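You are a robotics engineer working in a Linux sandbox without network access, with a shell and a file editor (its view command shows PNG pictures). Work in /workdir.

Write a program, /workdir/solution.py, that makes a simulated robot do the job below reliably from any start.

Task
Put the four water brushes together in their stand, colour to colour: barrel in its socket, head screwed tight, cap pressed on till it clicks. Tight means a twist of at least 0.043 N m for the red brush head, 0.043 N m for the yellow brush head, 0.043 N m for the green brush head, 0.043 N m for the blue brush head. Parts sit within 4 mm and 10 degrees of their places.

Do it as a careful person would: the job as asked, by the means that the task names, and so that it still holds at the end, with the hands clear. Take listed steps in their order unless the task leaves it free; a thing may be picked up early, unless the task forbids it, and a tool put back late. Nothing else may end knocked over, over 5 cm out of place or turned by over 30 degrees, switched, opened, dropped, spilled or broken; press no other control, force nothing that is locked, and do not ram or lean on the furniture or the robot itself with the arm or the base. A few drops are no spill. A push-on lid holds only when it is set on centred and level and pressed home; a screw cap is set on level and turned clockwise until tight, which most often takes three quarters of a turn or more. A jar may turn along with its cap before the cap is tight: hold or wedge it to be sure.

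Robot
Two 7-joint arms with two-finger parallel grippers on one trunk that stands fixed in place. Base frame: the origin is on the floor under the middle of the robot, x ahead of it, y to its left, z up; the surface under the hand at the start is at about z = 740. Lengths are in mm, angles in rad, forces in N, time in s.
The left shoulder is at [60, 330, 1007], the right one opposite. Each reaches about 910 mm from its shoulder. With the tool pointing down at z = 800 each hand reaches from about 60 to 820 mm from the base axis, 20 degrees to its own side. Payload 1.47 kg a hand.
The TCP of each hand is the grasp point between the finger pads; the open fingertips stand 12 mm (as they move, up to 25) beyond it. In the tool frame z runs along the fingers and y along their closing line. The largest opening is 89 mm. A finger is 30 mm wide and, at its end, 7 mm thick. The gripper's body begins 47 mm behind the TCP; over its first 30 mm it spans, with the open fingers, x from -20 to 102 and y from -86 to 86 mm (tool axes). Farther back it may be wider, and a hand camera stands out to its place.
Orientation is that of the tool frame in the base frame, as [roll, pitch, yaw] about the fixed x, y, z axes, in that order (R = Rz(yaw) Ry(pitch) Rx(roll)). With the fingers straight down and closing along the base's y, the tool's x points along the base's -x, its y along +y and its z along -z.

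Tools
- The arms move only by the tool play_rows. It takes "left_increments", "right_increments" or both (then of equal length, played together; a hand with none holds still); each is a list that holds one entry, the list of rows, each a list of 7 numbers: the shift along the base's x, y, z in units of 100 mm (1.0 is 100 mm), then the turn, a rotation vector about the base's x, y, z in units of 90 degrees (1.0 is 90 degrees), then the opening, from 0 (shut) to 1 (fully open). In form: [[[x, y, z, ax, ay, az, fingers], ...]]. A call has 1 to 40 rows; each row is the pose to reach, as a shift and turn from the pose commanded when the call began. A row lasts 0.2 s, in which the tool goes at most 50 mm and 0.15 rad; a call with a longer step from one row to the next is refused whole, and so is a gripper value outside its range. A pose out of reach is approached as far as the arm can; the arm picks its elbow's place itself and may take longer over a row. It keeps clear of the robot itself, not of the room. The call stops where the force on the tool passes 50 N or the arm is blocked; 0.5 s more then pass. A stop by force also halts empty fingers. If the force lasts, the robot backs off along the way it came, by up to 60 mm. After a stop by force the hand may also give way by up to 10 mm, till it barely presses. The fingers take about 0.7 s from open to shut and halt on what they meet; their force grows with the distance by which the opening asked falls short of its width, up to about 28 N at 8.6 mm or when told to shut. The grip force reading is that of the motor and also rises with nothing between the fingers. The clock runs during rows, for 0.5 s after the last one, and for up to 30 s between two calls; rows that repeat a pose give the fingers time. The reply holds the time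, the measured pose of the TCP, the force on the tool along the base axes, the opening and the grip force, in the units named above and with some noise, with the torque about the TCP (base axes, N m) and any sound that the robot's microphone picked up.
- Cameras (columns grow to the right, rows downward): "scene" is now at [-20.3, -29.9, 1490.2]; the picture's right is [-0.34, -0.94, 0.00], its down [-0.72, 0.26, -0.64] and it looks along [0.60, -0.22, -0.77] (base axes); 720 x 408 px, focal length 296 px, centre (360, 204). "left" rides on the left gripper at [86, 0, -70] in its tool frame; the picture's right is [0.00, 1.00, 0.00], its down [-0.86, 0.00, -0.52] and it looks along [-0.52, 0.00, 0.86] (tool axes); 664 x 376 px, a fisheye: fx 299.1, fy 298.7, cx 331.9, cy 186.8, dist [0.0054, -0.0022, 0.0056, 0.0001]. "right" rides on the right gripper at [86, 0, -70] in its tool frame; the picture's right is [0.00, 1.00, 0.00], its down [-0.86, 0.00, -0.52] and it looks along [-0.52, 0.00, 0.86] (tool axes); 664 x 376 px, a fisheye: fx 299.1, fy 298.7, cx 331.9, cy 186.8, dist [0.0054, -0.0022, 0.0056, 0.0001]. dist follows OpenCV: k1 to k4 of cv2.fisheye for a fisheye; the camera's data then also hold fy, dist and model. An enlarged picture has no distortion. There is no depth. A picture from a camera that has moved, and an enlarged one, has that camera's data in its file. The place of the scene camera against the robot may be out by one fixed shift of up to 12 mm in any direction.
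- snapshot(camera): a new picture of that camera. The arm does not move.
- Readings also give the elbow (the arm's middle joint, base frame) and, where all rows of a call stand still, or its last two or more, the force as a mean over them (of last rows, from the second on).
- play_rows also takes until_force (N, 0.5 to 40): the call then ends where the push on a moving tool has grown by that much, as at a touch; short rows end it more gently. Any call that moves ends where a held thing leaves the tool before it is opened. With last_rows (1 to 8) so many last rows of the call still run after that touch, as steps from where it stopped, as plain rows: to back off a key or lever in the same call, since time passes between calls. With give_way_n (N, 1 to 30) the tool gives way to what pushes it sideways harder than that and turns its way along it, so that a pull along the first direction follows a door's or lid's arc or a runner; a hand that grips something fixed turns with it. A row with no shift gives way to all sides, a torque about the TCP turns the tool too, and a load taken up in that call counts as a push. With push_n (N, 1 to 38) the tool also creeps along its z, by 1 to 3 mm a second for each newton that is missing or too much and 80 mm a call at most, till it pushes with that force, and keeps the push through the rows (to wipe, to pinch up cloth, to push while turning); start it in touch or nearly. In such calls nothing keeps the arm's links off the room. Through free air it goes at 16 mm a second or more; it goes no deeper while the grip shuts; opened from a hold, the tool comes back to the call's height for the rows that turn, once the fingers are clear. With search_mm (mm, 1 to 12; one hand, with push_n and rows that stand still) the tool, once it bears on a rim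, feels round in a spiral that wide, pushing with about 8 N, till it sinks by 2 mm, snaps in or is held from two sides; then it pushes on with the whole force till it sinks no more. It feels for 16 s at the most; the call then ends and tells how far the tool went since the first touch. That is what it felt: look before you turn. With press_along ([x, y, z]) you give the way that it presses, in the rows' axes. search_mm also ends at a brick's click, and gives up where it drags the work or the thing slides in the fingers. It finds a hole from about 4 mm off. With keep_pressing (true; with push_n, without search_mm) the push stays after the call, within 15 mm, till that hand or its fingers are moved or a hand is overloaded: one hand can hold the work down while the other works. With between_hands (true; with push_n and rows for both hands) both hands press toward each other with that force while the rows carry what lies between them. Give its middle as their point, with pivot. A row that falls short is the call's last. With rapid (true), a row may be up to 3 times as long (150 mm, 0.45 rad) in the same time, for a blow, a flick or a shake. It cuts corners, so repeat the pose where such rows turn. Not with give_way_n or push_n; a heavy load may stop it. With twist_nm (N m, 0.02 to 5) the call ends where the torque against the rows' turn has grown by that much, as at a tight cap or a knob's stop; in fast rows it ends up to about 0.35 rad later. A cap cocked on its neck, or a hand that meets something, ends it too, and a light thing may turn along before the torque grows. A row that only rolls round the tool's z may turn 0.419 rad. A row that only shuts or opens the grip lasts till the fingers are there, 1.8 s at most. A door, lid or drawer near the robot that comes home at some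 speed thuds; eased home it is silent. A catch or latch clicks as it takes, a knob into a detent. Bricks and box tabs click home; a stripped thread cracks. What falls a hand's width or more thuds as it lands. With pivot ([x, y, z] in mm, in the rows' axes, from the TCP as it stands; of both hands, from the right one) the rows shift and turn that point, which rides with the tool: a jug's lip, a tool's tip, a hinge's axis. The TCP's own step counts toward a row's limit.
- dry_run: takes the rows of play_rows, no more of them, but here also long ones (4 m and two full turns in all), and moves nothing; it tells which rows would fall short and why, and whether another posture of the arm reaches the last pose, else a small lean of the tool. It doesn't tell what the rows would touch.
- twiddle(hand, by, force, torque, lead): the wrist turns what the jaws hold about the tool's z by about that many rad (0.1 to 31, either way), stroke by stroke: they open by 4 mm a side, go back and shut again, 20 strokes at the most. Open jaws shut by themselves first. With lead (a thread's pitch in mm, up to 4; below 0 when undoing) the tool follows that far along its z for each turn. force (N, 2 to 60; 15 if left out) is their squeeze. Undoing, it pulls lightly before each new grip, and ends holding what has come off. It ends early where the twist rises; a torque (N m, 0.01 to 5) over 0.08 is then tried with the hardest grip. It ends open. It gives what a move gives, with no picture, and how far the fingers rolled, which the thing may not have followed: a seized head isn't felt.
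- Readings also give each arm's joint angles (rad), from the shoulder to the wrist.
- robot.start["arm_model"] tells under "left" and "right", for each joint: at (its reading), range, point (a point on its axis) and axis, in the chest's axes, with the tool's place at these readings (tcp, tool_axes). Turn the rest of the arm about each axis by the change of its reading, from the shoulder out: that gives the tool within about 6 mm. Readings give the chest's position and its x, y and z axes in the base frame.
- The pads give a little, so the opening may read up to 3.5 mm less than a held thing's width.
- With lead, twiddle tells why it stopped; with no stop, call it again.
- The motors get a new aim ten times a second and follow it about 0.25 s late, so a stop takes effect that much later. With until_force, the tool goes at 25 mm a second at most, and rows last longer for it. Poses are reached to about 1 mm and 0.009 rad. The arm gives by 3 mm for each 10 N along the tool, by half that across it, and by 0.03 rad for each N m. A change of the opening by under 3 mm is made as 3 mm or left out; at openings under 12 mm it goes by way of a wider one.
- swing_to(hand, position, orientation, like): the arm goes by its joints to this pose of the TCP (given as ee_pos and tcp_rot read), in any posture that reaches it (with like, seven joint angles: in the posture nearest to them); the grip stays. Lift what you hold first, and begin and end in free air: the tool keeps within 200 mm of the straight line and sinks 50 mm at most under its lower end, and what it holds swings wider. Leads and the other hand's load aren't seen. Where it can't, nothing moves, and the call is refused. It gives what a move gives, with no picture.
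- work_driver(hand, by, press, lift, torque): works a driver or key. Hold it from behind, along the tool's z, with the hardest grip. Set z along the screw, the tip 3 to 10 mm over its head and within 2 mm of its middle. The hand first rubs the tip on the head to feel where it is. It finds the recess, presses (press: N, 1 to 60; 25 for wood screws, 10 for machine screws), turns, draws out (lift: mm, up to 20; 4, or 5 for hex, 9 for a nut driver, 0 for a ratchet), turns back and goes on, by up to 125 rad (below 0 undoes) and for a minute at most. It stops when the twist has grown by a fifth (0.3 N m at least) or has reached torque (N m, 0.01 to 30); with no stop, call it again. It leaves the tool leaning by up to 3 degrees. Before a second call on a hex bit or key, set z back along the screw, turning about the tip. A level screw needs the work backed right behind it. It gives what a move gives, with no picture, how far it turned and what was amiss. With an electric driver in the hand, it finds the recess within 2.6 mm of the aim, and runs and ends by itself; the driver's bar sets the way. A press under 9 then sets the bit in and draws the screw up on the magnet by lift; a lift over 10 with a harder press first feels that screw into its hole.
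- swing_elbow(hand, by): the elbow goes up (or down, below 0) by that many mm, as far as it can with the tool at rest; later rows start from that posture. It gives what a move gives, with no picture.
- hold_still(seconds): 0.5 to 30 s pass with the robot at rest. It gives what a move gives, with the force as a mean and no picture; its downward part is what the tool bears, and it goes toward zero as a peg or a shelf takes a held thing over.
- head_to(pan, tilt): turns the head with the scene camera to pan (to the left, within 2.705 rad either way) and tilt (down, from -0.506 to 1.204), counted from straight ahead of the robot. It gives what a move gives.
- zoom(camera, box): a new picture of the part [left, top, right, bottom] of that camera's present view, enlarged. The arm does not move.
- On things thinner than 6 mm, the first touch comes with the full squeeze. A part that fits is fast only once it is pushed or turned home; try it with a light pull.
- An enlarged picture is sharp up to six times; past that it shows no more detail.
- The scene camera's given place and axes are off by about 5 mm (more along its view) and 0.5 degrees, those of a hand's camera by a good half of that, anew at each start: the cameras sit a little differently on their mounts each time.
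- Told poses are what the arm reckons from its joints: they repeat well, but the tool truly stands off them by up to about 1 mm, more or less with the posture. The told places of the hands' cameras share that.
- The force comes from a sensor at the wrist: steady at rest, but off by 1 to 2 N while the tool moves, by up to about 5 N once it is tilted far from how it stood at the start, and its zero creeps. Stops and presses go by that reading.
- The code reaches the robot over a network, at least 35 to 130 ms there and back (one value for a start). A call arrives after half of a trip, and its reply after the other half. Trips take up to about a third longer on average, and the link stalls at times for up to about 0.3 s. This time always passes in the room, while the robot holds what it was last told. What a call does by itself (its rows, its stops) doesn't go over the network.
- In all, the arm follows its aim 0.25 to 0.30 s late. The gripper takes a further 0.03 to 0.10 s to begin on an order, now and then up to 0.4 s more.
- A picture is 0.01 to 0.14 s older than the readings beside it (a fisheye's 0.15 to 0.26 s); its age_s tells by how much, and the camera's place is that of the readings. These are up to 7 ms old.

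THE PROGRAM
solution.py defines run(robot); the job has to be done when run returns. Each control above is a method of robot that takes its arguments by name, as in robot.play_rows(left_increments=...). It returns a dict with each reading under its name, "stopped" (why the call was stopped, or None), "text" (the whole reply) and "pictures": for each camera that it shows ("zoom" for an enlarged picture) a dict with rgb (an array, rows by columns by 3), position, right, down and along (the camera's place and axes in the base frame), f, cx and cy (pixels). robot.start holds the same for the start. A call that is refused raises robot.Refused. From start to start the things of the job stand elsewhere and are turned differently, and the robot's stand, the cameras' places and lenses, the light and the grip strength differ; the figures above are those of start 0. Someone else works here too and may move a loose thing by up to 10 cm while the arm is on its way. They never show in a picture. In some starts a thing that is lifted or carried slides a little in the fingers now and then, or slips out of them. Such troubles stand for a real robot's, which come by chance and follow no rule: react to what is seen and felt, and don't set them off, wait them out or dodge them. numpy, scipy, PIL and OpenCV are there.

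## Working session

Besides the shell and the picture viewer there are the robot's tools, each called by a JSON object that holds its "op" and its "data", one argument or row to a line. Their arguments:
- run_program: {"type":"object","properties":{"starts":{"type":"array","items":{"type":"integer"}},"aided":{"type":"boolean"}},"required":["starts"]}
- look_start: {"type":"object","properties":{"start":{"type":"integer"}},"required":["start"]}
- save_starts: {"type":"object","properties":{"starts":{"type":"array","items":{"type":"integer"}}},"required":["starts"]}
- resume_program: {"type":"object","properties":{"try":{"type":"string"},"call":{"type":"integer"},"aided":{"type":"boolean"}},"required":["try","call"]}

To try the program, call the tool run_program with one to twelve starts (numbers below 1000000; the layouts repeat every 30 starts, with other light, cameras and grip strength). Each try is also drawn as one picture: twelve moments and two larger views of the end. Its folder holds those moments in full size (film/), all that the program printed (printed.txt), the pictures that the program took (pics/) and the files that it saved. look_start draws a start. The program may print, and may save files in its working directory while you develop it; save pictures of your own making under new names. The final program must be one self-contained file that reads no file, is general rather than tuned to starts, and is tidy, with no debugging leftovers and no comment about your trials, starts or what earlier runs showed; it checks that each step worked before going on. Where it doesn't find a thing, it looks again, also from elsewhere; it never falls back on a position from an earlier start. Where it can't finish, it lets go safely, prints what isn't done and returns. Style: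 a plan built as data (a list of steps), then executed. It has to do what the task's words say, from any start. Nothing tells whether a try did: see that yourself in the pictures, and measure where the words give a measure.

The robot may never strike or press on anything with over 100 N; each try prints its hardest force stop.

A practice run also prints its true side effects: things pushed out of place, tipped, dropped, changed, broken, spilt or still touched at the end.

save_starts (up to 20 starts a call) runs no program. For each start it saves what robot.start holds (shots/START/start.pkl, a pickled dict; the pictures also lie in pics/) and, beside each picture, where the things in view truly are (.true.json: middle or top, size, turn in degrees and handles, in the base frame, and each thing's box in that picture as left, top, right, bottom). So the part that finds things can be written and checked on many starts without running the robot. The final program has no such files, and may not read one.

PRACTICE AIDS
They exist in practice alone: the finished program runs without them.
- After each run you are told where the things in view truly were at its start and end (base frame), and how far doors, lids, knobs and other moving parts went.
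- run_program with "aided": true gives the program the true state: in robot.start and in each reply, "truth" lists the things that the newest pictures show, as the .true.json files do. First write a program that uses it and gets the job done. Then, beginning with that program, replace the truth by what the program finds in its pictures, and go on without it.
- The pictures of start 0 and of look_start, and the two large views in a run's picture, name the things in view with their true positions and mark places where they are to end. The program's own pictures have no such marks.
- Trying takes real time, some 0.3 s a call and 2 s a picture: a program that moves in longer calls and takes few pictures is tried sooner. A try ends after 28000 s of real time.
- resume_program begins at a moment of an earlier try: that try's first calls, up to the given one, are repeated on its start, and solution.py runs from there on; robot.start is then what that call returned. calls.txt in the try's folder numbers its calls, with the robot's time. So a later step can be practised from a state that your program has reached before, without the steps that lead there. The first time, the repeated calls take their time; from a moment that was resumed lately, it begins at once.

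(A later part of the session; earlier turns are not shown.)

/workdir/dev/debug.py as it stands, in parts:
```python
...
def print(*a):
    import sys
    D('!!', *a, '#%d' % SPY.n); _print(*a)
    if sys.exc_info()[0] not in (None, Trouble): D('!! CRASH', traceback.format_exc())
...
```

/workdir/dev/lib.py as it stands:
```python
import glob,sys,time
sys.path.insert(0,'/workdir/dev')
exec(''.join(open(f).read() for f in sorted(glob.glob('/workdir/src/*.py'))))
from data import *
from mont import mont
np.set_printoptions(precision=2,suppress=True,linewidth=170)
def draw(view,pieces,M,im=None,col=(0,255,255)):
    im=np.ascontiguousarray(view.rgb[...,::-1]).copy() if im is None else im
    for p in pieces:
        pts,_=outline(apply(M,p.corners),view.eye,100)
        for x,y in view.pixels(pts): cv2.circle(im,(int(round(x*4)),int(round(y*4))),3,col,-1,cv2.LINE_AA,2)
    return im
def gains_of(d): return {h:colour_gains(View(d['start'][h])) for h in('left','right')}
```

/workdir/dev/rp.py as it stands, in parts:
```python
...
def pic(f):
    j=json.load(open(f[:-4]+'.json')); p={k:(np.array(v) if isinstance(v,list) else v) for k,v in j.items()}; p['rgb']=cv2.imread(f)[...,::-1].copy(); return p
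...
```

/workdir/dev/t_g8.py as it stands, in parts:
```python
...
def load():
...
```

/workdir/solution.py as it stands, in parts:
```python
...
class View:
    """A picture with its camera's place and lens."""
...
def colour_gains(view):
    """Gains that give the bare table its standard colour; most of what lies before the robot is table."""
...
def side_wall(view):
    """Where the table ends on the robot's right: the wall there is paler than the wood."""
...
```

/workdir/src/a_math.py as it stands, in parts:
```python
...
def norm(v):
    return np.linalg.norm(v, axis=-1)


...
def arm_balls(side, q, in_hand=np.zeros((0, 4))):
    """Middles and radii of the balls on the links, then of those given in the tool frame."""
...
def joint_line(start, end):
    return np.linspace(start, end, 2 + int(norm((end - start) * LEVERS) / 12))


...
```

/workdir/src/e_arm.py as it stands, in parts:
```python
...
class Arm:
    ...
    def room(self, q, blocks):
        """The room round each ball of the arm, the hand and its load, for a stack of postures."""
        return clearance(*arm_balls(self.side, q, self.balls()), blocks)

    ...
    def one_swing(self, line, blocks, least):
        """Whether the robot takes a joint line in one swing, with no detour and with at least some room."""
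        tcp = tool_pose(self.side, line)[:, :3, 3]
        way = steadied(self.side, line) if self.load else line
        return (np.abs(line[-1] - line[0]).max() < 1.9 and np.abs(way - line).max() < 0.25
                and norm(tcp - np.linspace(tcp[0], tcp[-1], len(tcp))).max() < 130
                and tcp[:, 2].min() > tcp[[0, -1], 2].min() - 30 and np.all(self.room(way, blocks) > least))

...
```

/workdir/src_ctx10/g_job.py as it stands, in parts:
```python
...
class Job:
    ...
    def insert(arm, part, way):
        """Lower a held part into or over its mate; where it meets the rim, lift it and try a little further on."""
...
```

```bash
cd /workdir && sed -i 's/np.abs(way - line).max() < 0.25/np.abs(way - line).max() < 0.18/' src/e_arm.py && cat src/*.py dev/debug.py > solution.py && cd dev && python3 - <<'E'
from rp import *
W={}
for s in range(30):
    p=pic(f'/workdir/shots/{s}/pics/000_right.png'); W[s]=round(side_wall(View(p,colour_gains(View(p)))))
print(sorted(W.items(),key=lambda x:-x[1]))
E
cat summ.py
```

```text
[(11, -486), (29, -486), (9, -487), (21, -491), (25, -491), (19, -495), (24, -536), (10, -537), (17, -538), (28, -538), (15, -540), (20, -540), (26, -540), (5, -542), (7, -542), (14, -542), (27, -542), (13, -548), (12, -586), (8, -588), (1, -589), (2, -590), (0, -591), (6, -592), (3, -593), (22, -593), (18, -634), (16, -636), (23, -636), (4, -644)]
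import sys,glob,re,numpy as np
for d in sorted(glob.glob(f'/workdir/runs/{sys.argv[1]}_start*'),key=lambda d:int(d.split('start')[1])):
    L=open(d+'/debug.txt').read().split('\n'); f=lambda pat:[float(m.group(1)) for l in L for m in [re.search(pat,l)] if m]
    mn=lambda pat:'%.2f'%min(f(pat)+[9])
    print('==',d.split('/')[-1],'min ag: stand',mn(r'stand ag (\S+)'),'mounted',mn(r'mounted.* ag (\S+)'),'loose',mn(r'loose.* ag (\S+)'),'grip',mn(r'grip ag (\S+)'),'| staged',sum('lay down' in l for l in L),'refused',sum('REFUSED' in l for l in L),'tw',f(r'twiddled \S+ (\S+)'),[l for l in L if l.startswith('end')])
    step=''; ins=[]
    for l in L:
        if l and l[0] not in ' !': step=l
        if 'insert' in l:
            v=[float(x) for x in re.search(r'up \[(.*?)\]',l).group(1).split()]
            if 'head' in step or abs(v[0])+abs(v[1])>2 or v[2]>2: ins.append(step.split(' #')[0].split()[-1][0]+l.split()[1][0]+str(v).replace(' ',''))
        if l.startswith('!!') or 'Error' in l or 'OUT OF' in l: print('  ',l[:150])
    print('   ins',*ins)
```

{"op": "run_program", "data": {
  "starts": [109,131,149,129,141,145,139,161,179,159],
  "aided": true
}}

```text
start 109: the program ran to its end; ended at 1491 s after 762 calls; force stops 0; side effects: none; picture: runs/059_start109/film.png
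truly, at the start (base frame, mm): brush stand middle [518.0, 53.0, 760.0], turned -73.0 degrees; red brush barrel middle [524.0, -343.0, 764.0], turned -84.0 degrees; yellow brush barrel middle [514.0, -240.0, 764.0], turned -84.0 degrees; green brush barrel middle [529.0, -395.0, 764.0], turned -84.0 degrees; blue brush barrel middle [519.0, -291.0, 764.0], turned -84.0 degrees; red brush head middle [774.0, -127.0, 748.0], turned -44.0 degrees; red brush cap middle [697.0, -115.0, 756.0], turned 140.0 degrees; yellow brush head middle [648.0, -14.0, 755.0], turned -105.0 degrees; yellow brush cap middle [774.0, 81.0, 748.0], turned -137.0 degrees; green brush head middle [568.0, -113.0, 746.0], turned -140.0 degrees; green brush cap middle [631.0, -142.0, 747.0], turned -16.0 degrees; blue brush head middle [684.0, 77.0, 755.0], turned -117.0 degrees; blue brush cap middle [716.0, -207.0, 756.0], turned -168.0 degrees; barrel board middle [520.0, -317.0, 748.0], turned -84.0 degrees; stamp frame middle [605.0, 323.0, 774.0], turned -90.0 degrees; peg board middle [675.0, -90.0, 749.0], turned -83.0 degrees
truly, at the end (base frame, mm): brush stand middle [518.0, 53.0, 760.0], turned -73.0 degrees; red brush barrel middle [499.0, 135.0, 799.0], turned -73.0 degrees; yellow brush barrel middle [515.0, 81.0, 799.0], turned -75.0 degrees; green brush barrel middle [532.0, 27.0, 799.0], turned -75.0 degrees; blue brush barrel middle [548.0, -26.0, 799.0], turned -76.0 degrees; red brush head middle [499.0, 135.0, 868.0], turned 170.0 degrees; red brush cap middle [499.0, 135.0, 881.0], turned -161.0 degrees; yellow brush head middle [515.0, 81.0, 868.0], turned -171.0 degrees; yellow brush cap middle [515.0, 81.0, 881.0], turned -101.0 degrees; green brush head middle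 [532.0, 27.0, 868.0], turned -171.0 degrees; green brush cap middle [532.0, 27.0, 881.0], turned 169.0 degrees; blue brush head middle [548.0, -26.0, 868.0], turned 134.0 degrees; blue brush cap middle [548.0, -26.0, 881.0], turned -13.0 degrees; barrel board middle [520.0, -317.0, 748.0], turned -84.0 degrees
stand the yellow barrel: the yellow barrel slipped out of the fingers
set on the blue cap: the blue cap slipped out of the fingers
All four brushes are assembled.

start 131: the program ran to its end; ended at 1660 s after 813 calls; force stops 0; side effects: none; picture: runs/059_start131/film.png
truly, at the start (base frame, mm): brush stand middle [508.0, -21.0, 760.0], turned -128.0 degrees; red brush barrel middle [551.0, -304.0, 764.0], turned -91.0 degrees; yellow brush barrel middle [553.0, -200.0, 764.0], turned -91.0 degrees; green brush barrel middle [551.0, -356.0, 764.0], turned -91.0 degrees; blue brush barrel middle [552.0, -252.0, 764.0], turned -91.0 degrees; red brush head middle [720.0, 154.0, 748.0], turned -9.0 degrees; red brush cap middle [454.0, -257.0, 747.0], turned -180.0 degrees; yellow brush head middle [656.0, -69.0, 755.0], turned 77.0 degrees; yellow brush cap middle [708.0, -276.0, 756.0], turned 89.0 degrees; green brush head middle [745.0, -176.0, 746.0], turned -136.0 degrees; green brush cap middle [695.0, -186.0, 756.0], turned 84.0 degrees; blue brush head middle [745.0, -73.0, 748.0], turned 90.0 degrees; blue brush cap middle [658.0, 88.0, 747.0], turned 129.0 degrees; barrel board middle [550.0, -278.0, 748.0], turned -91.0 degrees; stamp frame middle [555.0, 323.0, 774.0], turned -90.0 degrees; thumb nut middle [680.0, 303.0, 756.0], turned 90.0 degrees
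truly, at the end (base frame, mm): brush stand middle [507.0, -21.0, 760.0], turned -128.0 degrees; red brush barrel middle [564.0, 41.0, 799.0], turned -130.0 degrees; yellow brush barrel middle [530.0, -3.0, 799.0], turned -129.0 degrees; green brush barrel middle [495.0, -47.0, 799.0], turned -128.0 degrees; blue brush barrel middle [461.0, -91.0, 799.0], turned -128.0 degrees; red brush head middle [564.0, 41.0, 868.0], turned 73.0 degrees; red brush cap middle [564.0, 41.0, 881.0], turned 158.0 degrees; yellow brush head middle [530.0, -3.0, 868.0], turned -164.0 degrees; yellow brush cap middle [530.0, -3.0, 881.0], turned 128.0 degrees; green brush head middle [495.0, -47.0, 868.0], turned 119.0 degrees; green brush cap middle [495.0, -47.0, 881.0], turned 155.0 degrees; blue brush head middle [461.0, -91.0, 868.0], turned -138.0 degrees; blue brush cap middle [461.0, -91.0, 881.0], turned 111.0 degrees; stamp frame middle [555.0, 323.0, 774.0], turned -90.0 degrees; barrel board middle [550.0, -278.0, 748.0], turned -91.0 degrees
set on the blue head: the blue head is not where it was
screw the blue head tight: the stand is not where it was
All four brushes are assembled.

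start 149: the program ran to its end; ended at 1576 s after 783 calls; force stops 0; side effects: none; picture: runs/059_start149/film.png
truly, at the start (base frame, mm): brush stand middle [598.0, -10.0, 760.0], turned 98.0 degrees; red brush barrel middle [481.0, -305.0, 764.0], turned -68.0 degrees; yellow brush barrel middle [442.0, -209.0, 764.0], turned -68.0 degrees; green brush barrel middle [500.0, -354.0, 764.0], turned -68.0 degrees; blue brush barrel middle [461.0, -257.0, 764.0], turned -68.0 degrees; red brush head middle [790.0, 83.0, 748.0], turned 177.0 degrees; red brush cap middle [768.0, -234.0, 747.0], turned -178.0 degrees; yellow brush head middle [717.0, -28.0, 755.0], turned 105.0 degrees; yellow brush cap middle [568.0, -445.0, 747.0], turned -50.0 degrees; green brush head middle [714.0, 65.0, 748.0], turned 11.0 degrees; green brush cap middle [634.0, -316.0, 748.0], turned -5.0 degrees; blue brush head middle [757.0, -261.0, 746.0], turned 13.0 degrees; blue brush cap middle [715.0, -348.0, 756.0], turned -74.0 degrees; barrel board middle [470.0, -282.0, 748.0], turned -68.0 degrees; peg board middle [710.0, -169.0, 749.0], turned -93.0 degrees; stamp frame middle [605.0, 323.0, 774.0], turned -90.0 degrees
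truly, at the end (base frame, mm): brush stand middle [598.0, -10.0, 760.0], turned 98.0 degrees; red brush barrel middle [603.0, -94.0, 799.0], turned -85.0 degrees; yellow brush barrel middle [595.0, -39.0, 799.0], turned -85.0 degrees; green brush barrel middle [588.0, 17.0, 799.0], turned -85.0 degrees; blue brush barrel middle [580.0, 72.0, 799.0], turned -84.0 degrees; red brush head middle [603.0, -94.0, 868.0], turned 157.0 degrees; red brush cap middle [603.0, -94.0, 881.0], turned 164.0 degrees; yellow brush head middle [595.0, -39.0, 868.0], turned 174.0 degrees; yellow brush cap middle [595.0, -39.0, 881.0], turned -156.0 degrees; green brush head middle [588.0, 17.0, 868.0], turned -169.0 degrees; green brush cap middle [588.0, 17.0, 881.0], turned 99.0 degrees; blue brush head middle [580.0, 72.0, 868.0], turned 168.0 degrees; blue brush cap middle [580.0, 72.0, 881.0], turned 113.0 degrees; barrel board middle [470.0, -282.0, 748.0], turned -68.0 degrees
All four brushes are assembled.

start 129: the program ran to its end; ended at 1472 s after 711 calls; force stops 0; side effects: none; picture: runs/059_start129/film.png
truly, at the start (base frame, mm): brush stand middle [546.0, 44.0, 760.0], turned -102.0 degrees; red brush barrel middle [500.0, -331.0, 764.0], turned -79.0 degrees; yellow brush barrel middle [480.0, -229.0, 764.0], turned -79.0 degrees; green brush barrel middle [510.0, -382.0, 764.0], turned -79.0 degrees; blue brush barrel middle [490.0, -280.0, 764.0], turned -79.0 degrees; red brush head middle [652.0, 79.0, 748.0], turned 122.0 degrees; red brush cap middle [755.0, -402.0, 748.0], turned -84.0 degrees; yellow brush head middle [759.0, -184.0, 755.0], turned -171.0 degrees; yellow brush cap middle [695.0, -241.0, 753.0],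 turned 124.0 degrees; green brush head middle [697.0, -193.0, 752.0], turned -155.0 degrees; green brush cap middle [545.0, -126.0, 747.0], turned -91.0 degrees; blue brush head middle [646.0, 1.0, 748.0], turned 30.0 degrees; blue brush cap middle [507.0, -121.0, 747.0], turned -21.0 degrees; barrel board middle [494.0, -305.0, 748.0], turned -79.0 degrees
truly, at the end (base frame, mm): brush stand middle [546.0, 44.0, 760.0], turned -102.0 degrees; red brush barrel middle [568.0, 125.0, 799.0], turned -104.0 degrees; yellow brush barrel middle [557.0, 71.0, 799.0], turned -103.0 degrees; green brush barrel middle [546.0, 16.0, 799.0], turned -104.0 degrees; blue brush barrel middle [534.0, -39.0, 799.0], turned -104.0 degrees; red brush head middle [568.0, 125.0, 868.0], turned 87.0 degrees; red brush cap middle [568.0, 125.0, 881.0], turned 139.0 degrees; yellow brush head middle [557.0, 71.0, 868.0], turned 162.0 degrees; yellow brush cap middle [557.0, 71.0, 881.0], turned -115.0 degrees; green brush head middle [546.0, 16.0, 868.0], turned 160.0 degrees; green brush cap middle [546.0, 16.0, 881.0], turned -159.0 degrees; blue brush head middle [534.0, -39.0, 868.0], turned -173.0 degrees; blue brush cap middle [534.0, -39.0, 881.0], turned -87.0 degrees; barrel board middle [494.0, -305.0, 748.0], turned -79.0 degrees
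set on the red head: the red head slipped out of the fingers
All four brushes are assembled.

start 141: the program ran to its end; ended at 1530 s after 757 calls; force stops 0; side effects: none; picture: runs/059_start141/film.png
truly, at the start (base frame, mm): brush stand middle [622.0, 42.0, 760.0], turned -94.0 degrees; red brush barrel middle [597.0, -313.0, 764.0], turned -90.0 degrees; yellow brush barrel middle [597.0, -209.0, 764.0], turned -90.0 degrees; green brush barrel middle [597.0, -365.0, 764.0], turned -90.0 degrees; blue brush barrel middle [597.0, -261.0, 764.0], turned -90.0 degrees; red brush head middle [734.0, -119.0, 755.0], turned -28.0 degrees; red brush cap middle [682.0, 157.0, 747.0], turned -29.0 degrees; yellow brush head middle [504.0, 32.0, 746.0], turned -121.0 degrees; yellow brush cap middle [697.0, -385.0, 747.0], turned -11.0 degrees; green brush head middle [638.0, -129.0, 748.0], turned 31.0 degrees; green brush cap middle [498.0, -254.0, 747.0], turned -55.0 degrees; blue brush head middle [448.0, -6.0, 746.0], turned 161.0 degrees; blue brush cap middle [801.0, -358.0, 748.0], turned 160.0 degrees; barrel board middle [595.0, -287.0, 748.0], turned -90.0 degrees
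truly, at the end (base frame, mm): brush stand middle [622.0, 42.0, 760.0], turned -94.0 degrees; red brush barrel middle [633.0, 126.0, 799.0], turned -96.0 degrees; yellow brush barrel middle [630.0, 69.0, 799.0], turned -94.0 degrees; green brush barrel middle [627.0, 14.0, 799.0], turned -96.0 degrees; blue brush barrel middle [623.0, -42.0, 799.0], turned -96.0 degrees; red brush head middle [633.0, 126.0, 868.0], turned 59.0 degrees; red brush cap middle [633.0, 126.0, 881.0], turned 86.0 degrees; yellow brush head middle [630.0, 69.0, 868.0], turned -171.0 degrees; yellow brush cap middle [630.0, 69.0, 881.0], turned 178.0 degrees; green brush head middle [627.0, 14.0, 868.0], turned -132.0 degrees; green brush cap middle [627.0, 14.0, 881.0], turned 150.0 degrees; blue brush head middle [623.0, -42.0, 868.0], turned -90.0 degrees; blue brush cap middle [623.0, -42.0, 881.0], turned -139.0 degrees
All four brushes are assembled.

start 145: the program ran to its end; ended at 1340 s after 671 calls; force stops 0; side effects: none; picture: runs/059_start145/film.png
truly, at the start (base frame, mm): brush stand middle [538.0, -16.0, 760.0], turned 60.0 degrees; red brush barrel middle [518.0, -322.0, 764.0], turned -77.0 degrees; yellow brush barrel middle [495.0, -221.0, 764.0], turned -77.0 degrees; green brush barrel middle [529.0, -373.0, 764.0], turned -77.0 degrees; blue brush barrel middle [506.0, -272.0, 764.0], turned -77.0 degrees; red brush head middle [784.0, 134.0, 748.0], turned -160.0 degrees; red brush cap middle [783.0, 97.0, 747.0], turned -162.0 degrees; yellow brush head middle [723.0, 81.0, 746.0], turned -83.0 degrees; yellow brush cap middle [668.0, -86.0, 753.0], turned -136.0 degrees; green brush head middle [768.0, -239.0, 751.0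], turned -11.0 degrees; green brush cap middle [689.0, -141.0, 756.0], turned 73.0 degrees; blue brush head middle [687.0, -193.0, 755.0], turned -44.0 degrees; blue brush cap middle [706.0, -287.0, 756.0], turned -5.0 degrees; barrel board middle [510.0, -297.0, 748.0], turned -77.0 degrees; peg board middle [716.0, -163.0, 749.0], turned -89.0 degrees
truly, at the end (base frame, mm): brush stand middle [538.0, -16.0, 760.0], turned 60.0 degrees; red brush barrel middle [490.0, -85.0, 799.0], turned -122.0 degrees; yellow brush barrel middle [518.0, -37.0, 799.0], turned -123.0 degrees; green brush barrel middle [546.0, 11.0, 799.0], turned -123.0 degrees; blue brush barrel middle [575.0, 59.0, 799.0], turned -122.0 degrees; red brush head middle [490.0, -85.0, 868.0], turned 167.0 degrees; red brush cap middle [490.0, -85.0, 881.0], turned 165.0 degrees; yellow brush head middle [518.0, -37.0, 868.0], turned 125.0 degrees; yellow brush cap middle [518.0, -37.0, 881.0], turned 146.0 degrees; green brush head middle [546.0, 11.0, 868.0], turned 121.0 degrees; green brush cap middle [547.0, 11.0, 882.0], turned 166.0 degrees; blue brush head middle [575.0, 59.0, 868.0], turned 139.0 degrees; blue brush cap middle [575.0, 59.0, 881.0], turned 90.0 degrees; barrel board middle [510.0, -297.0, 748.0], turned -77.0 degrees
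All four brushes are assembled.

start 139: the program ran to its end; ended at 1449 s after 736 calls; force stops 0; side effects: none; picture: runs/059_start139/film.png
truly, at the start (base frame, mm): brush stand middle [518.0, 52.0, 760.0], turned -73.0 degrees; red brush barrel middle [524.0, -343.0, 764.0], turned -84.0 degrees; yellow brush barrel middle [513.0, -240.0, 764.0], turned -84.0 degrees; green brush barrel middle [529.0, -395.0, 764.0], turned -84.0 degrees; blue brush barrel middle [519.0, -292.0, 764.0], turned -84.0 degrees; red brush head middle [774.0, -127.0, 748.0], turned -44.0 degrees; red brush cap middle [697.0, -115.0, 756.0], turned 140.0 degrees; yellow brush head middle [648.0, -15.0, 755.0], turned -105.0 degrees; yellow brush cap middle [774.0, 81.0, 748.0], turned -137.0 degrees; green brush head middle [568.0, -113.0, 746.0], turned -140.0 degrees; green brush cap middle [631.0, -142.0, 747.0], turned -16.0 degrees; blue brush head middle [684.0, 77.0, 755.0], turned -117.0 degrees; blue brush cap middle [715.0, -207.0, 756.0], turned -168.0 degrees; barrel board middle [520.0, -318.0, 748.0], turned -84.0 degrees; stamp frame middle [605.0, 323.0, 774.0], turned -90.0 degrees; peg board middle [675.0, -91.0, 749.0], turned -83.0 degrees
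truly, at the end (base frame, mm): brush stand middle [518.0, 52.0, 760.0], turned -73.0 degrees; red brush barrel middle [499.0, 134.0, 799.0], turned -75.0 degrees; yellow brush barrel middle [516.0, 81.0, 799.0], turned -74.0 degrees; green brush barrel middle [532.0, 27.0, 799.0], turned -75.0 degrees; blue brush barrel middle [548.0, -26.0, 799.0], turned -77.0 degrees; red brush head middle [499.0, 134.0, 868.0], turned 178.0 degrees; red brush cap middle [499.0, 134.0, 881.0], turned 61.0 degrees; yellow brush head middle [516.0, 81.0, 868.0], turned -151.0 degrees; yellow brush cap middle [516.0, 81.0, 881.0], turned -102.0 degrees; green brush head middle [532.0, 27.0, 868.0], turned -170.0 degrees; green brush cap middle [532.0, 27.0, 881.0], turned 174.0 degrees; blue brush head middle [548.0, -26.0, 868.0], turned -70.0 degrees; blue brush cap middle [548.0, -26.0, 881.0], turned 165.0 degrees; barrel board middle [520.0, -318.0, 748.0], turned -84.0 degrees
All four brushes are assembled.

start 161: the program ran to its end; ended at 1704 s after 881 calls; force stops 0; side effects: none; picture: runs/059_start161/film.png
truly, at the start (base frame, mm): brush stand middle [507.0, -21.0, 760.0], turned -128.0 degrees; red brush barrel middle [551.0, -304.0, 764.0], turned -91.0 degrees; yellow brush barrel middle [553.0, -200.0, 764.0], turned -91.0 degrees; green brush barrel middle [550.0, -356.0, 764.0], turned -91.0 degrees; blue brush barrel middle [552.0, -252.0, 764.0], turned -91.0 degrees; red brush head middle [720.0, 153.0, 748.0], turned -9.0 degrees; red brush cap middle [454.0, -257.0, 747.0], turned -180.0 degrees; yellow brush head middle [656.0, -70.0, 755.0], turned 77.0 degrees; yellow brush cap middle [708.0, -276.0, 756.0],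 turned 89.0 degrees; green brush head middle [745.0, -176.0, 746.0], turned -136.0 degrees; green brush cap middle [695.0, -186.0, 756.0], turned 84.0 degrees; blue brush head middle [745.0, -74.0, 748.0], turned 90.0 degrees; blue brush cap middle [658.0, 88.0, 747.0], turned 129.0 degrees; barrel board middle [550.0, -278.0, 748.0], turned -91.0 degrees; peg board middle [685.0, -148.0, 749.0], turned -90.0 degrees; water brush leaflet middle [869.0, -117.0, 873.0], turned -90.0 degrees
truly, at the end (base frame, mm): brush stand middle [507.0, -21.0, 760.0], turned -128.0 degrees; red brush barrel middle [564.0, 41.0, 799.0], turned -128.0 degrees; yellow brush barrel middle [529.0, -3.0, 799.0], turned -129.0 degrees; green brush barrel middle [495.0, -47.0, 799.0], turned -129.0 degrees; blue brush barrel middle [461.0, -91.0, 799.0], turned -129.0 degrees; red brush head middle [564.0, 41.0, 868.0], turned 74.0 degrees; red brush cap middle [564.0, 41.0, 881.0], turned -161.0 degrees; yellow brush head middle [529.0, -3.0, 868.0], turned -161.0 degrees; yellow brush cap middle [529.0, -3.0, 881.0], turned 128.0 degrees; green brush head middle [495.0, -47.0, 868.0], turned 132.0 degrees; green brush cap middle [495.0, -47.0, 881.0], turned 127.0 degrees; blue brush head middle [461.0, -91.0, 868.0], turned 108.0 degrees; blue brush cap middle [461.0, -91.0, 881.0], turned 137.0 degrees; stamp frame middle [555.0, 323.0, 774.0], turned -90.0 degrees; barrel board middle [550.0, -278.0, 748.0], turned -91.0 degrees
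set on the red cap: the fingers missed the red cap
All four brushes are assembled.

start 179: the program ran to its end; ended at 1581 s after 797 calls; force stops 0; side effects: none; picture: runs/059_start179/film.png
truly, at the start (base frame, mm): brush stand middle [598.0, -10.0, 760.0], turned 98.0 degrees; red brush barrel middle [481.0, -305.0, 764.0], turned -68.0 degrees; yellow brush barrel middle [442.0, -209.0, 764.0], turned -68.0 degrees; green brush barrel middle [500.0, -354.0, 764.0], turned -68.0 degrees; blue brush barrel middle [461.0, -257.0, 764.0], turned -68.0 degrees; red brush head middle [790.0, 83.0, 748.0], turned 177.0 degrees; red brush cap middle [768.0, -234.0, 747.0], turned -178.0 degrees; yellow brush head middle [717.0, -28.0, 755.0], turned 105.0 degrees; yellow brush cap middle [568.0, -445.0, 747.0], turned -50.0 degrees; green brush head middle [714.0, 65.0, 748.0], turned 11.0 degrees; green brush cap middle [634.0, -316.0, 748.0], turned -5.0 degrees; blue brush head middle [757.0, -261.0, 746.0], turned 13.0 degrees; blue brush cap middle [715.0, -348.0, 756.0], turned -74.0 degrees; barrel board middle [470.0, -282.0, 748.0], turned -68.0 degrees; stamp frame middle [605.0, 323.0, 774.0], turned -90.0 degrees; peg board middle [710.0, -169.0, 749.0], turned -93.0 degrees
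truly, at the end (base frame, mm): brush stand middle [598.0, -11.0, 760.0], turned 98.0 degrees; red brush barrel middle [603.0, -95.0, 799.0], turned -83.0 degrees; yellow brush barrel middle [595.0, -39.0, 799.0], turned -84.0 degrees; green brush barrel middle [588.0, 16.0, 799.0], turned -83.0 degrees; blue brush barrel middle [580.0, 72.0, 799.0], turned -84.0 degrees; red brush head middle [603.0, -95.0, 868.0], turned 176.0 degrees; red brush cap middle [603.0, -95.0, 881.0], turned 159.0 degrees; yellow brush head middle [595.0, -39.0, 868.0], turned 166.0 degrees; yellow brush cap middle [595.0, -39.0, 881.0], turned -158.0 degrees; green brush head middle [588.0, 16.0, 868.0], turned -164.0 degrees; green brush cap middle [588.0, 16.0, 881.0], turned 92.0 degrees; blue brush head middle [580.0, 72.0, 868.0], turned 165.0 degrees; blue brush cap middle [580.0, 72.0, 881.0], turned 114.0 degrees; barrel board middle [469.0, -281.0, 748.0], turned -68.0 degrees
All four brushes are assembled.

start 159: the program ran to its end; ended at 1321 s after 668 calls; force stops 0; side effects: none; picture: runs/059_start159/film.png
truly, at the start (base frame, mm): brush stand middle [546.0, 44.0, 760.0], turned -102.0 degrees; red brush barrel middle [500.0, -331.0, 764.0], turned -79.0 degrees; yellow brush barrel middle [480.0, -229.0, 764.0], turned -79.0 degrees; green brush barrel middle [510.0, -382.0, 764.0], turned -79.0 degrees; blue brush barrel middle [490.0, -280.0, 764.0], turned -79.0 degrees; red brush head middle [652.0, 79.0, 748.0], turned 122.0 degrees; red brush cap middle [755.0, -402.0, 748.0], turned -84.0 degrees; yellow brush head middle [759.0, -184.0, 755.0], turned -171.0 degrees; yellow brush cap middle [695.0, -241.0, 753.0],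 turned 124.0 degrees; green brush head middle [697.0, -193.0, 752.0], turned -155.0 degrees; green brush cap middle [545.0, -126.0, 747.0], turned -91.0 degrees; blue brush head middle [646.0, 1.0, 748.0], turned 30.0 degrees; blue brush cap middle [507.0, -121.0, 747.0], turned -21.0 degrees; barrel board middle [494.0, -305.0, 748.0], turned -79.0 degrees; stamp frame middle [605.0, 323.0, 774.0], turned -90.0 degrees; thumb nut middle [730.0, 303.0, 756.0], turned 90.0 degrees
truly, at the end (base frame, mm): brush stand middle [546.0, 44.0, 760.0], turned -102.0 degrees; red brush barrel middle [568.0, 126.0, 799.0], turned -103.0 degrees; yellow brush barrel middle [557.0, 70.0, 799.0], turned -104.0 degrees; green brush barrel middle [546.0, 16.0, 799.0], turned -105.0 degrees; blue brush barrel middle [534.0, -39.0, 799.0], turned -104.0 degrees; red brush head middle [568.0, 126.0, 868.0], turned 117.0 degrees; red brush cap middle [568.0, 126.0, 881.0], turned -128.0 degrees; yellow brush head middle [557.0, 70.0, 868.0], turned 161.0 degrees; yellow brush cap middle [557.0, 70.0, 881.0], turned -115.0 degrees; green brush head middle [546.0, 16.0, 868.0], turned 162.0 degrees; green brush cap middle [546.0, 16.0, 881.0], turned -179.0 degrees; blue brush head middle [534.0, -39.0, 868.0], turned -143.0 degrees; blue brush cap middle [534.0, -39.0, 881.0], turned -57.0 degrees; barrel board middle [494.0, -305.0, 748.0], turned -79.0 degrees
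set on the red cap: the fingers missed the red cap
All four brushes are assembled.
```

```bash
cd /workdir; grep -c "LEAN" runs/059_start*/debug.txt | tr '\n' ' '; echo; grep -h "ROOM\|LEAN" runs/059_start*/debug.txt | cut -c1-170 | head -20; grep -c REFUSED runs/059_start*/debug.txt | awk -F: '{s+=$2} END {print "refused",s}'; python3 - <<'E'
import sys; sys.path.insert(0,'dev')
from rp import *
R=[]
for d in sorted(glob.glob('runs/059_start*')):
    for r in pickle.load(open(d+'/room.pkl','rb')):
        n,c,side,q0,like,q,r0,rl,rq,rline,wall,st=r
        m,rad=arm_balls(side,joint_line(q0,q)); R.append((c=='swing_to',(m[:,6:,1]-rad[6:]).min()-wall,rline,np.abs(q-like).max()))
R=np.array(R)
for s in 1,0:
    A=R[R[:,0]==s]; print('swing' if s else 'other',len(A),'wall room',np.sort(A[:,1])[:12].round(),'any',np.sort(A[:,2])[:8].round())
E
grep -B6 -A3 "stand is not where" runs/059_start131/debug.txt | cut -c1-200
```

```text
runs/059_start109/debug.txt:0 runs/059_start129/debug.txt:0 runs/059_start131/debug.txt:0 runs/059_start139/debug.txt:0 runs/059_start141/debug.txt:0 runs/059_start145/debug.txt:0 runs/059_start149/debug.txt:0 runs/059_start159/debug.txt:0 runs/059_start161/debug.txt:0 runs/059_start179/debug.txt:0 
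   ROOM #597 swing_to left 28.65 28.65 28.65 28.65 dev [0.28, 0.0, -0.28, 0.0, -0.0, -0.01, 0.0]
   ROOM #44 play_rows right 28.65 28.65 28.65 0.83 dev [0.0, 0.0, 0.0, 0.0, 0.0, 0.0, 0.0]
   ROOM #130 swing_to right 28.65 28.65 28.65 28.65 dev [0.27, -0.07, -0.42, -0.06, 0.04, 0.15, -0.28]
   ROOM #165 swing_to left 28.65 28.65 28.65 28.65 dev [-0.38, -0.64, 0.36, -0.16, -0.18, 0.04, -3.37]
   ROOM #166 swing_to left 28.65 28.65 28.65 28.65 dev [-0.48, 0.0, 0.49, 0.0, -0.01, -0.0, -2.99]
   ROOM #1 swing_to right -12.65 28.65 28.65 -12.65 dev [0.03, 0.01, -0.02, -0.0, -0.02, 0.0, 0.02]
   ROOM #441 swing_to left 28.65 28.65 28.65 28.65 dev [-0.15, -1.68, 0.56, 1.09, -0.13, 0.6, 1.08]
   ROOM #459 swing_to left 28.65 28.65 28.65 28.65 dev [-0.21, -0.8, 0.47, 0.34, 0.51, 0.41, 0.36]
   ROOM #460 swing_to left 28.65 28.65 28.65 28.65 dev [-0.51, -0.0, 0.5, 0.0, 0.0, 0.0, -0.01]
   ROOM #552 swing_to right 28.65 28.65 28.65 28.65 dev [0.58, -0.0, -0.57, -0.0, -0.02, 0.01, 0.01]
   ROOM #1 swing_to right -12.45 28.65 28.65 -12.45 dev [0.02, 0.0, -0.01, 0.0, -0.01, -0.0, 0.02]
   ROOM #65 play_rows left 28.65 19.85 19.85 -2.51 dev [0.0, 0.0, 0.0, 0.0, 0.0, 0.0, 0.0]
   ROOM #388 swing_to right 28.65 28.65 28.65 28.65 dev [-1.18, -0.8, 0.36, 0.05, 0.87, 0.53, -3.49]
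   ROOM #389 swing_to right 28.65 -40.80 28.65 28.65 dev [-1.48, -1.15, 0.3, 0.08, 1.25, 0.76, -3.72]
   ROOM #400 swing_to right 28.65 -85.71 28.65 28.65 dev [-1.49, -1.14, 0.58, 0.17, 1.02, 0.71, -2.41]
   ROOM #401 swing_to right 28.65 -90.07 28.65 28.65 dev [-1.58, -1.17, 0.79, 0.32, 0.55, 0.63, -1.03]
   ROOM #402 swing_to right 28.65 -84.54 28.65 28.65 dev [-1.71, -1.19, 1.07, 0.48, -0.0, 0.55, 0.56]
   ROOM #424 swing_to right 28.65 -114.68 28.65 28.65 dev [-1.59, -1.35, 1.15, 0.64, -0.22, 0.37, -0.96]
   ROOM #425 swing_to right 28.65 -99.86 28.65 28.65 dev [-1.57, -1.55, 1.35, 0.83, -0.54, 0.16, -2.45]
   ROOM #426 swing_to right 28.65 -99.70 28.65 28.65 dev [-1.51, -1.74, 1.53, 1.01, -0.85, -0.05, -4.03]
refused 0
swing 1496 wall room [-13. -12.   8.   9.  11.  12.  13.  14.  14.  14.  14.  14.] any [-13. -12.   8.   9.   9.  11.  12.  12.]
other 3308 wall room [ 9. 11. 15. 16. 16. 16. 16. 17. 17. 18. 18. 18.] any [-3. -3.  0.  0.  1.  2.  2.  2.]
   feel stop [ 478.4 -105.2  869.4] [-1.4  1.5  2.2]
   feel stop [ 478.2 -105.2  866.3] [-1.4  1.3  1.9]
  insert right angle 180 cost 0.00 back/side/up [-0.7  0.1  0.7] F [-1.4  1.3  1.9] w 16.70
  mounted blue head ag 0.93 seen 0.83 moved [0.1 0.4 0.5] z 846.64 err [ 2.2 -1.6 -0.9] tilt 0/0 
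screw the blue head tight #548 t 1148.30
  stand ag 0.34 seen 0.45 moved [-1.7  3.5 -0.1] err [0.5 2.7]
!! screw the blue head tight: the stand is not where it was #551
 survey #551
   ROOM #552 swing_to right 28.65 28.65 28.65 28.65 dev [0.58, -0.0, -0.57, -0.0, -0.02, 0.01, 0.01]
  missing [] [(array([3.1, 0.2, 1.9]), True), (array([4.6, 3.3, 3.1]), True)]
```

```bash
cd /workdir && python3 - <<'E'
import sys; sys.path.insert(0,'dev')
from rp import *
for d in sorted(glob.glob('runs/059_start*')):
    R=pickle.load(open(d+'/room.pkl','rb')); ns=[r[0] for r in R]
    for r in R:
        n,c,side,q0,like,q,r0,rl,rq,rline,wall,st=r
        if np.abs(q-like).max()>0.25 and not st: print(d[-3:],n,side,'two arms' if ns.count(n)>1 else 'ONE','moved',np.abs(q-q0).max().round(2),'q',q, 'ball dev',norm(np.diff(arm_balls(side,np.array([q,like]))[0],axis=0)).max().round())
E
```

```text
109 597 left ONE moved 1.46 q [-1.06 -0.03  0.31  1.95  0.25  1.17  1.73] ball dev 22.0
129 130 right ONE moved 1.01 q [0.61 0.92 0.17 1.24 0.76 2.85 0.01] ball dev 71.0
129 165 left two arms moved 0.01 q [-0.23 -0.85  0.24  2.3  -0.01  1.5  -1.49] ball dev 299.0
129 166 left two arms moved 0.01 q [-0.23 -0.85  0.24  2.3  -0.01  1.5  -1.49] ball dev 139.0
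131 441 left two arms moved 0.01 q [-0.26 -0.85  0.25  2.3   0.01  1.5   1.49] ball dev 543.0
131 459 left two arms moved 0.01 q [-0.26 -0.85  0.25  2.3   0.01  1.5   1.49] ball dev 288.0
131 460 left two arms moved 0.01 q [-0.26 -0.85  0.25  2.3   0.01  1.5   1.49] ball dev 144.0
131 552 right ONE moved 0.8 q [ 1.34 -0.02 -0.47  1.66 -0.09  1.19  0.43] ball dev 46.0
149 388 right two arms moved 0.01 q [-0.23 -0.85  0.24  2.3  -0.01  1.5  -1.49] ball dev 362.0
149 389 right two arms moved 0.01 q [-0.23 -0.85  0.24  2.3  -0.01  1.5  -1.49] ball dev 539.0
149 400 right two arms moved 0.01 q [-0.23 -0.85  0.24  2.3  -0.01  1.5  -1.49] ball dev 484.0
149 401 right two arms moved 0.01 q [-0.23 -0.85  0.24  2.3  -0.01  1.5  -1.49] ball dev 450.0
149 402 right two arms moved 0.01 q [-0.23 -0.85  0.24  2.3  -0.01  1.5  -1.49] ball dev 409.0
149 424 right two arms moved 0.01 q [-0.23 -0.85  0.24  2.3  -0.01  1.5  -1.49] ball dev 407.0
149 425 right two arms moved 0.01 q [-0.23 -0.85  0.24  2.3  -0.01  1.5  -1.49] ball dev 411.0
149 426 right two arms moved 0.01 q [-0.23 -0.85  0.24  2.3  -0.01  1.5  -1.49] ball dev 426.0
149 448 right two arms moved 0.01 q [-0.23 -0.85  0.24  2.3  -0.01  1.5  -1.48] ball dev 137.0
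179 260 left two arms moved 0.01 q [-0.26 -0.85  0.25  2.3   0.    1.5   1.5 ] ball dev 447.0
179 282 left two arms moved 0.01 q [-0.26 -0.85  0.25  2.3   0.    1.5   1.5 ] ball dev 638.0
179 295 left two arms moved 0.01 q [-0.26 -0.85  0.25  2.3   0.    1.5   1.5 ] ball dev 506.0
179 296 left two arms moved 0.01 q [-0.26 -0.85  0.25  2.3   0.    1.5   1.5 ] ball dev 492.0
179 313 left two arms moved 0.01 q [-0.26 -0.85  0.25  2.3   0.01  1.5   1.5 ] ball dev 583.0
179 314 left two arms moved 0.01 q [-0.26 -0.85  0.25  2.3   0.01  1.5   1.5 ] ball dev 532.0
179 315 left two arms moved 0.01 q [-0.26 -0.85  0.25  2.3   0.01  1.5   1.5 ] ball dev 463.0
179 371 left two arms moved 0.01 q [-0.26 -0.85  0.26  2.3   0.01  1.5   1.49] ball dev 451.0
179 372 left two arms moved 0.01 q [-0.26 -0.85  0.26  2.3   0.01  1.5   1.49] ball dev 554.0
179 383 left two arms moved 0.01 q [-0.26 -0.85  0.26  2.3   0.01  1.5   1.49] ball dev 516.0
179 384 left two arms moved 0.01 q [-0.26 -0.85  0.26  2.3   0.01  1.5   1.49] ball dev 502.0
179 385 left two arms moved 0.01 q [-0.26 -0.85  0.26  2.3   0.01  1.5   1.49] ball dev 494.0
179 390 left two arms moved 0.01 q [-0.26 -0.85  0.26  2.3   0.01  1.5   1.49] ball dev 145.0
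```

```bash
cd /workdir && cat src/*.py > solution.py && cp solution.py final_v2.py && md5sum solution.py && awk 'length>120' solution.py | wc -l && python3 -c "import solution" && (python3 -m pyflakes solution.py 2>/dev/null; true) && grep -n "truth\|open(\|pickle\|debug" solution.py; rm -rf __pycache__; df -h /workdir | tail -1
```

```text
19be02db194777073b2ff5a3cc6e0b18  solution.py
0
/dev/vda        252G   14G   68G  17% /
```

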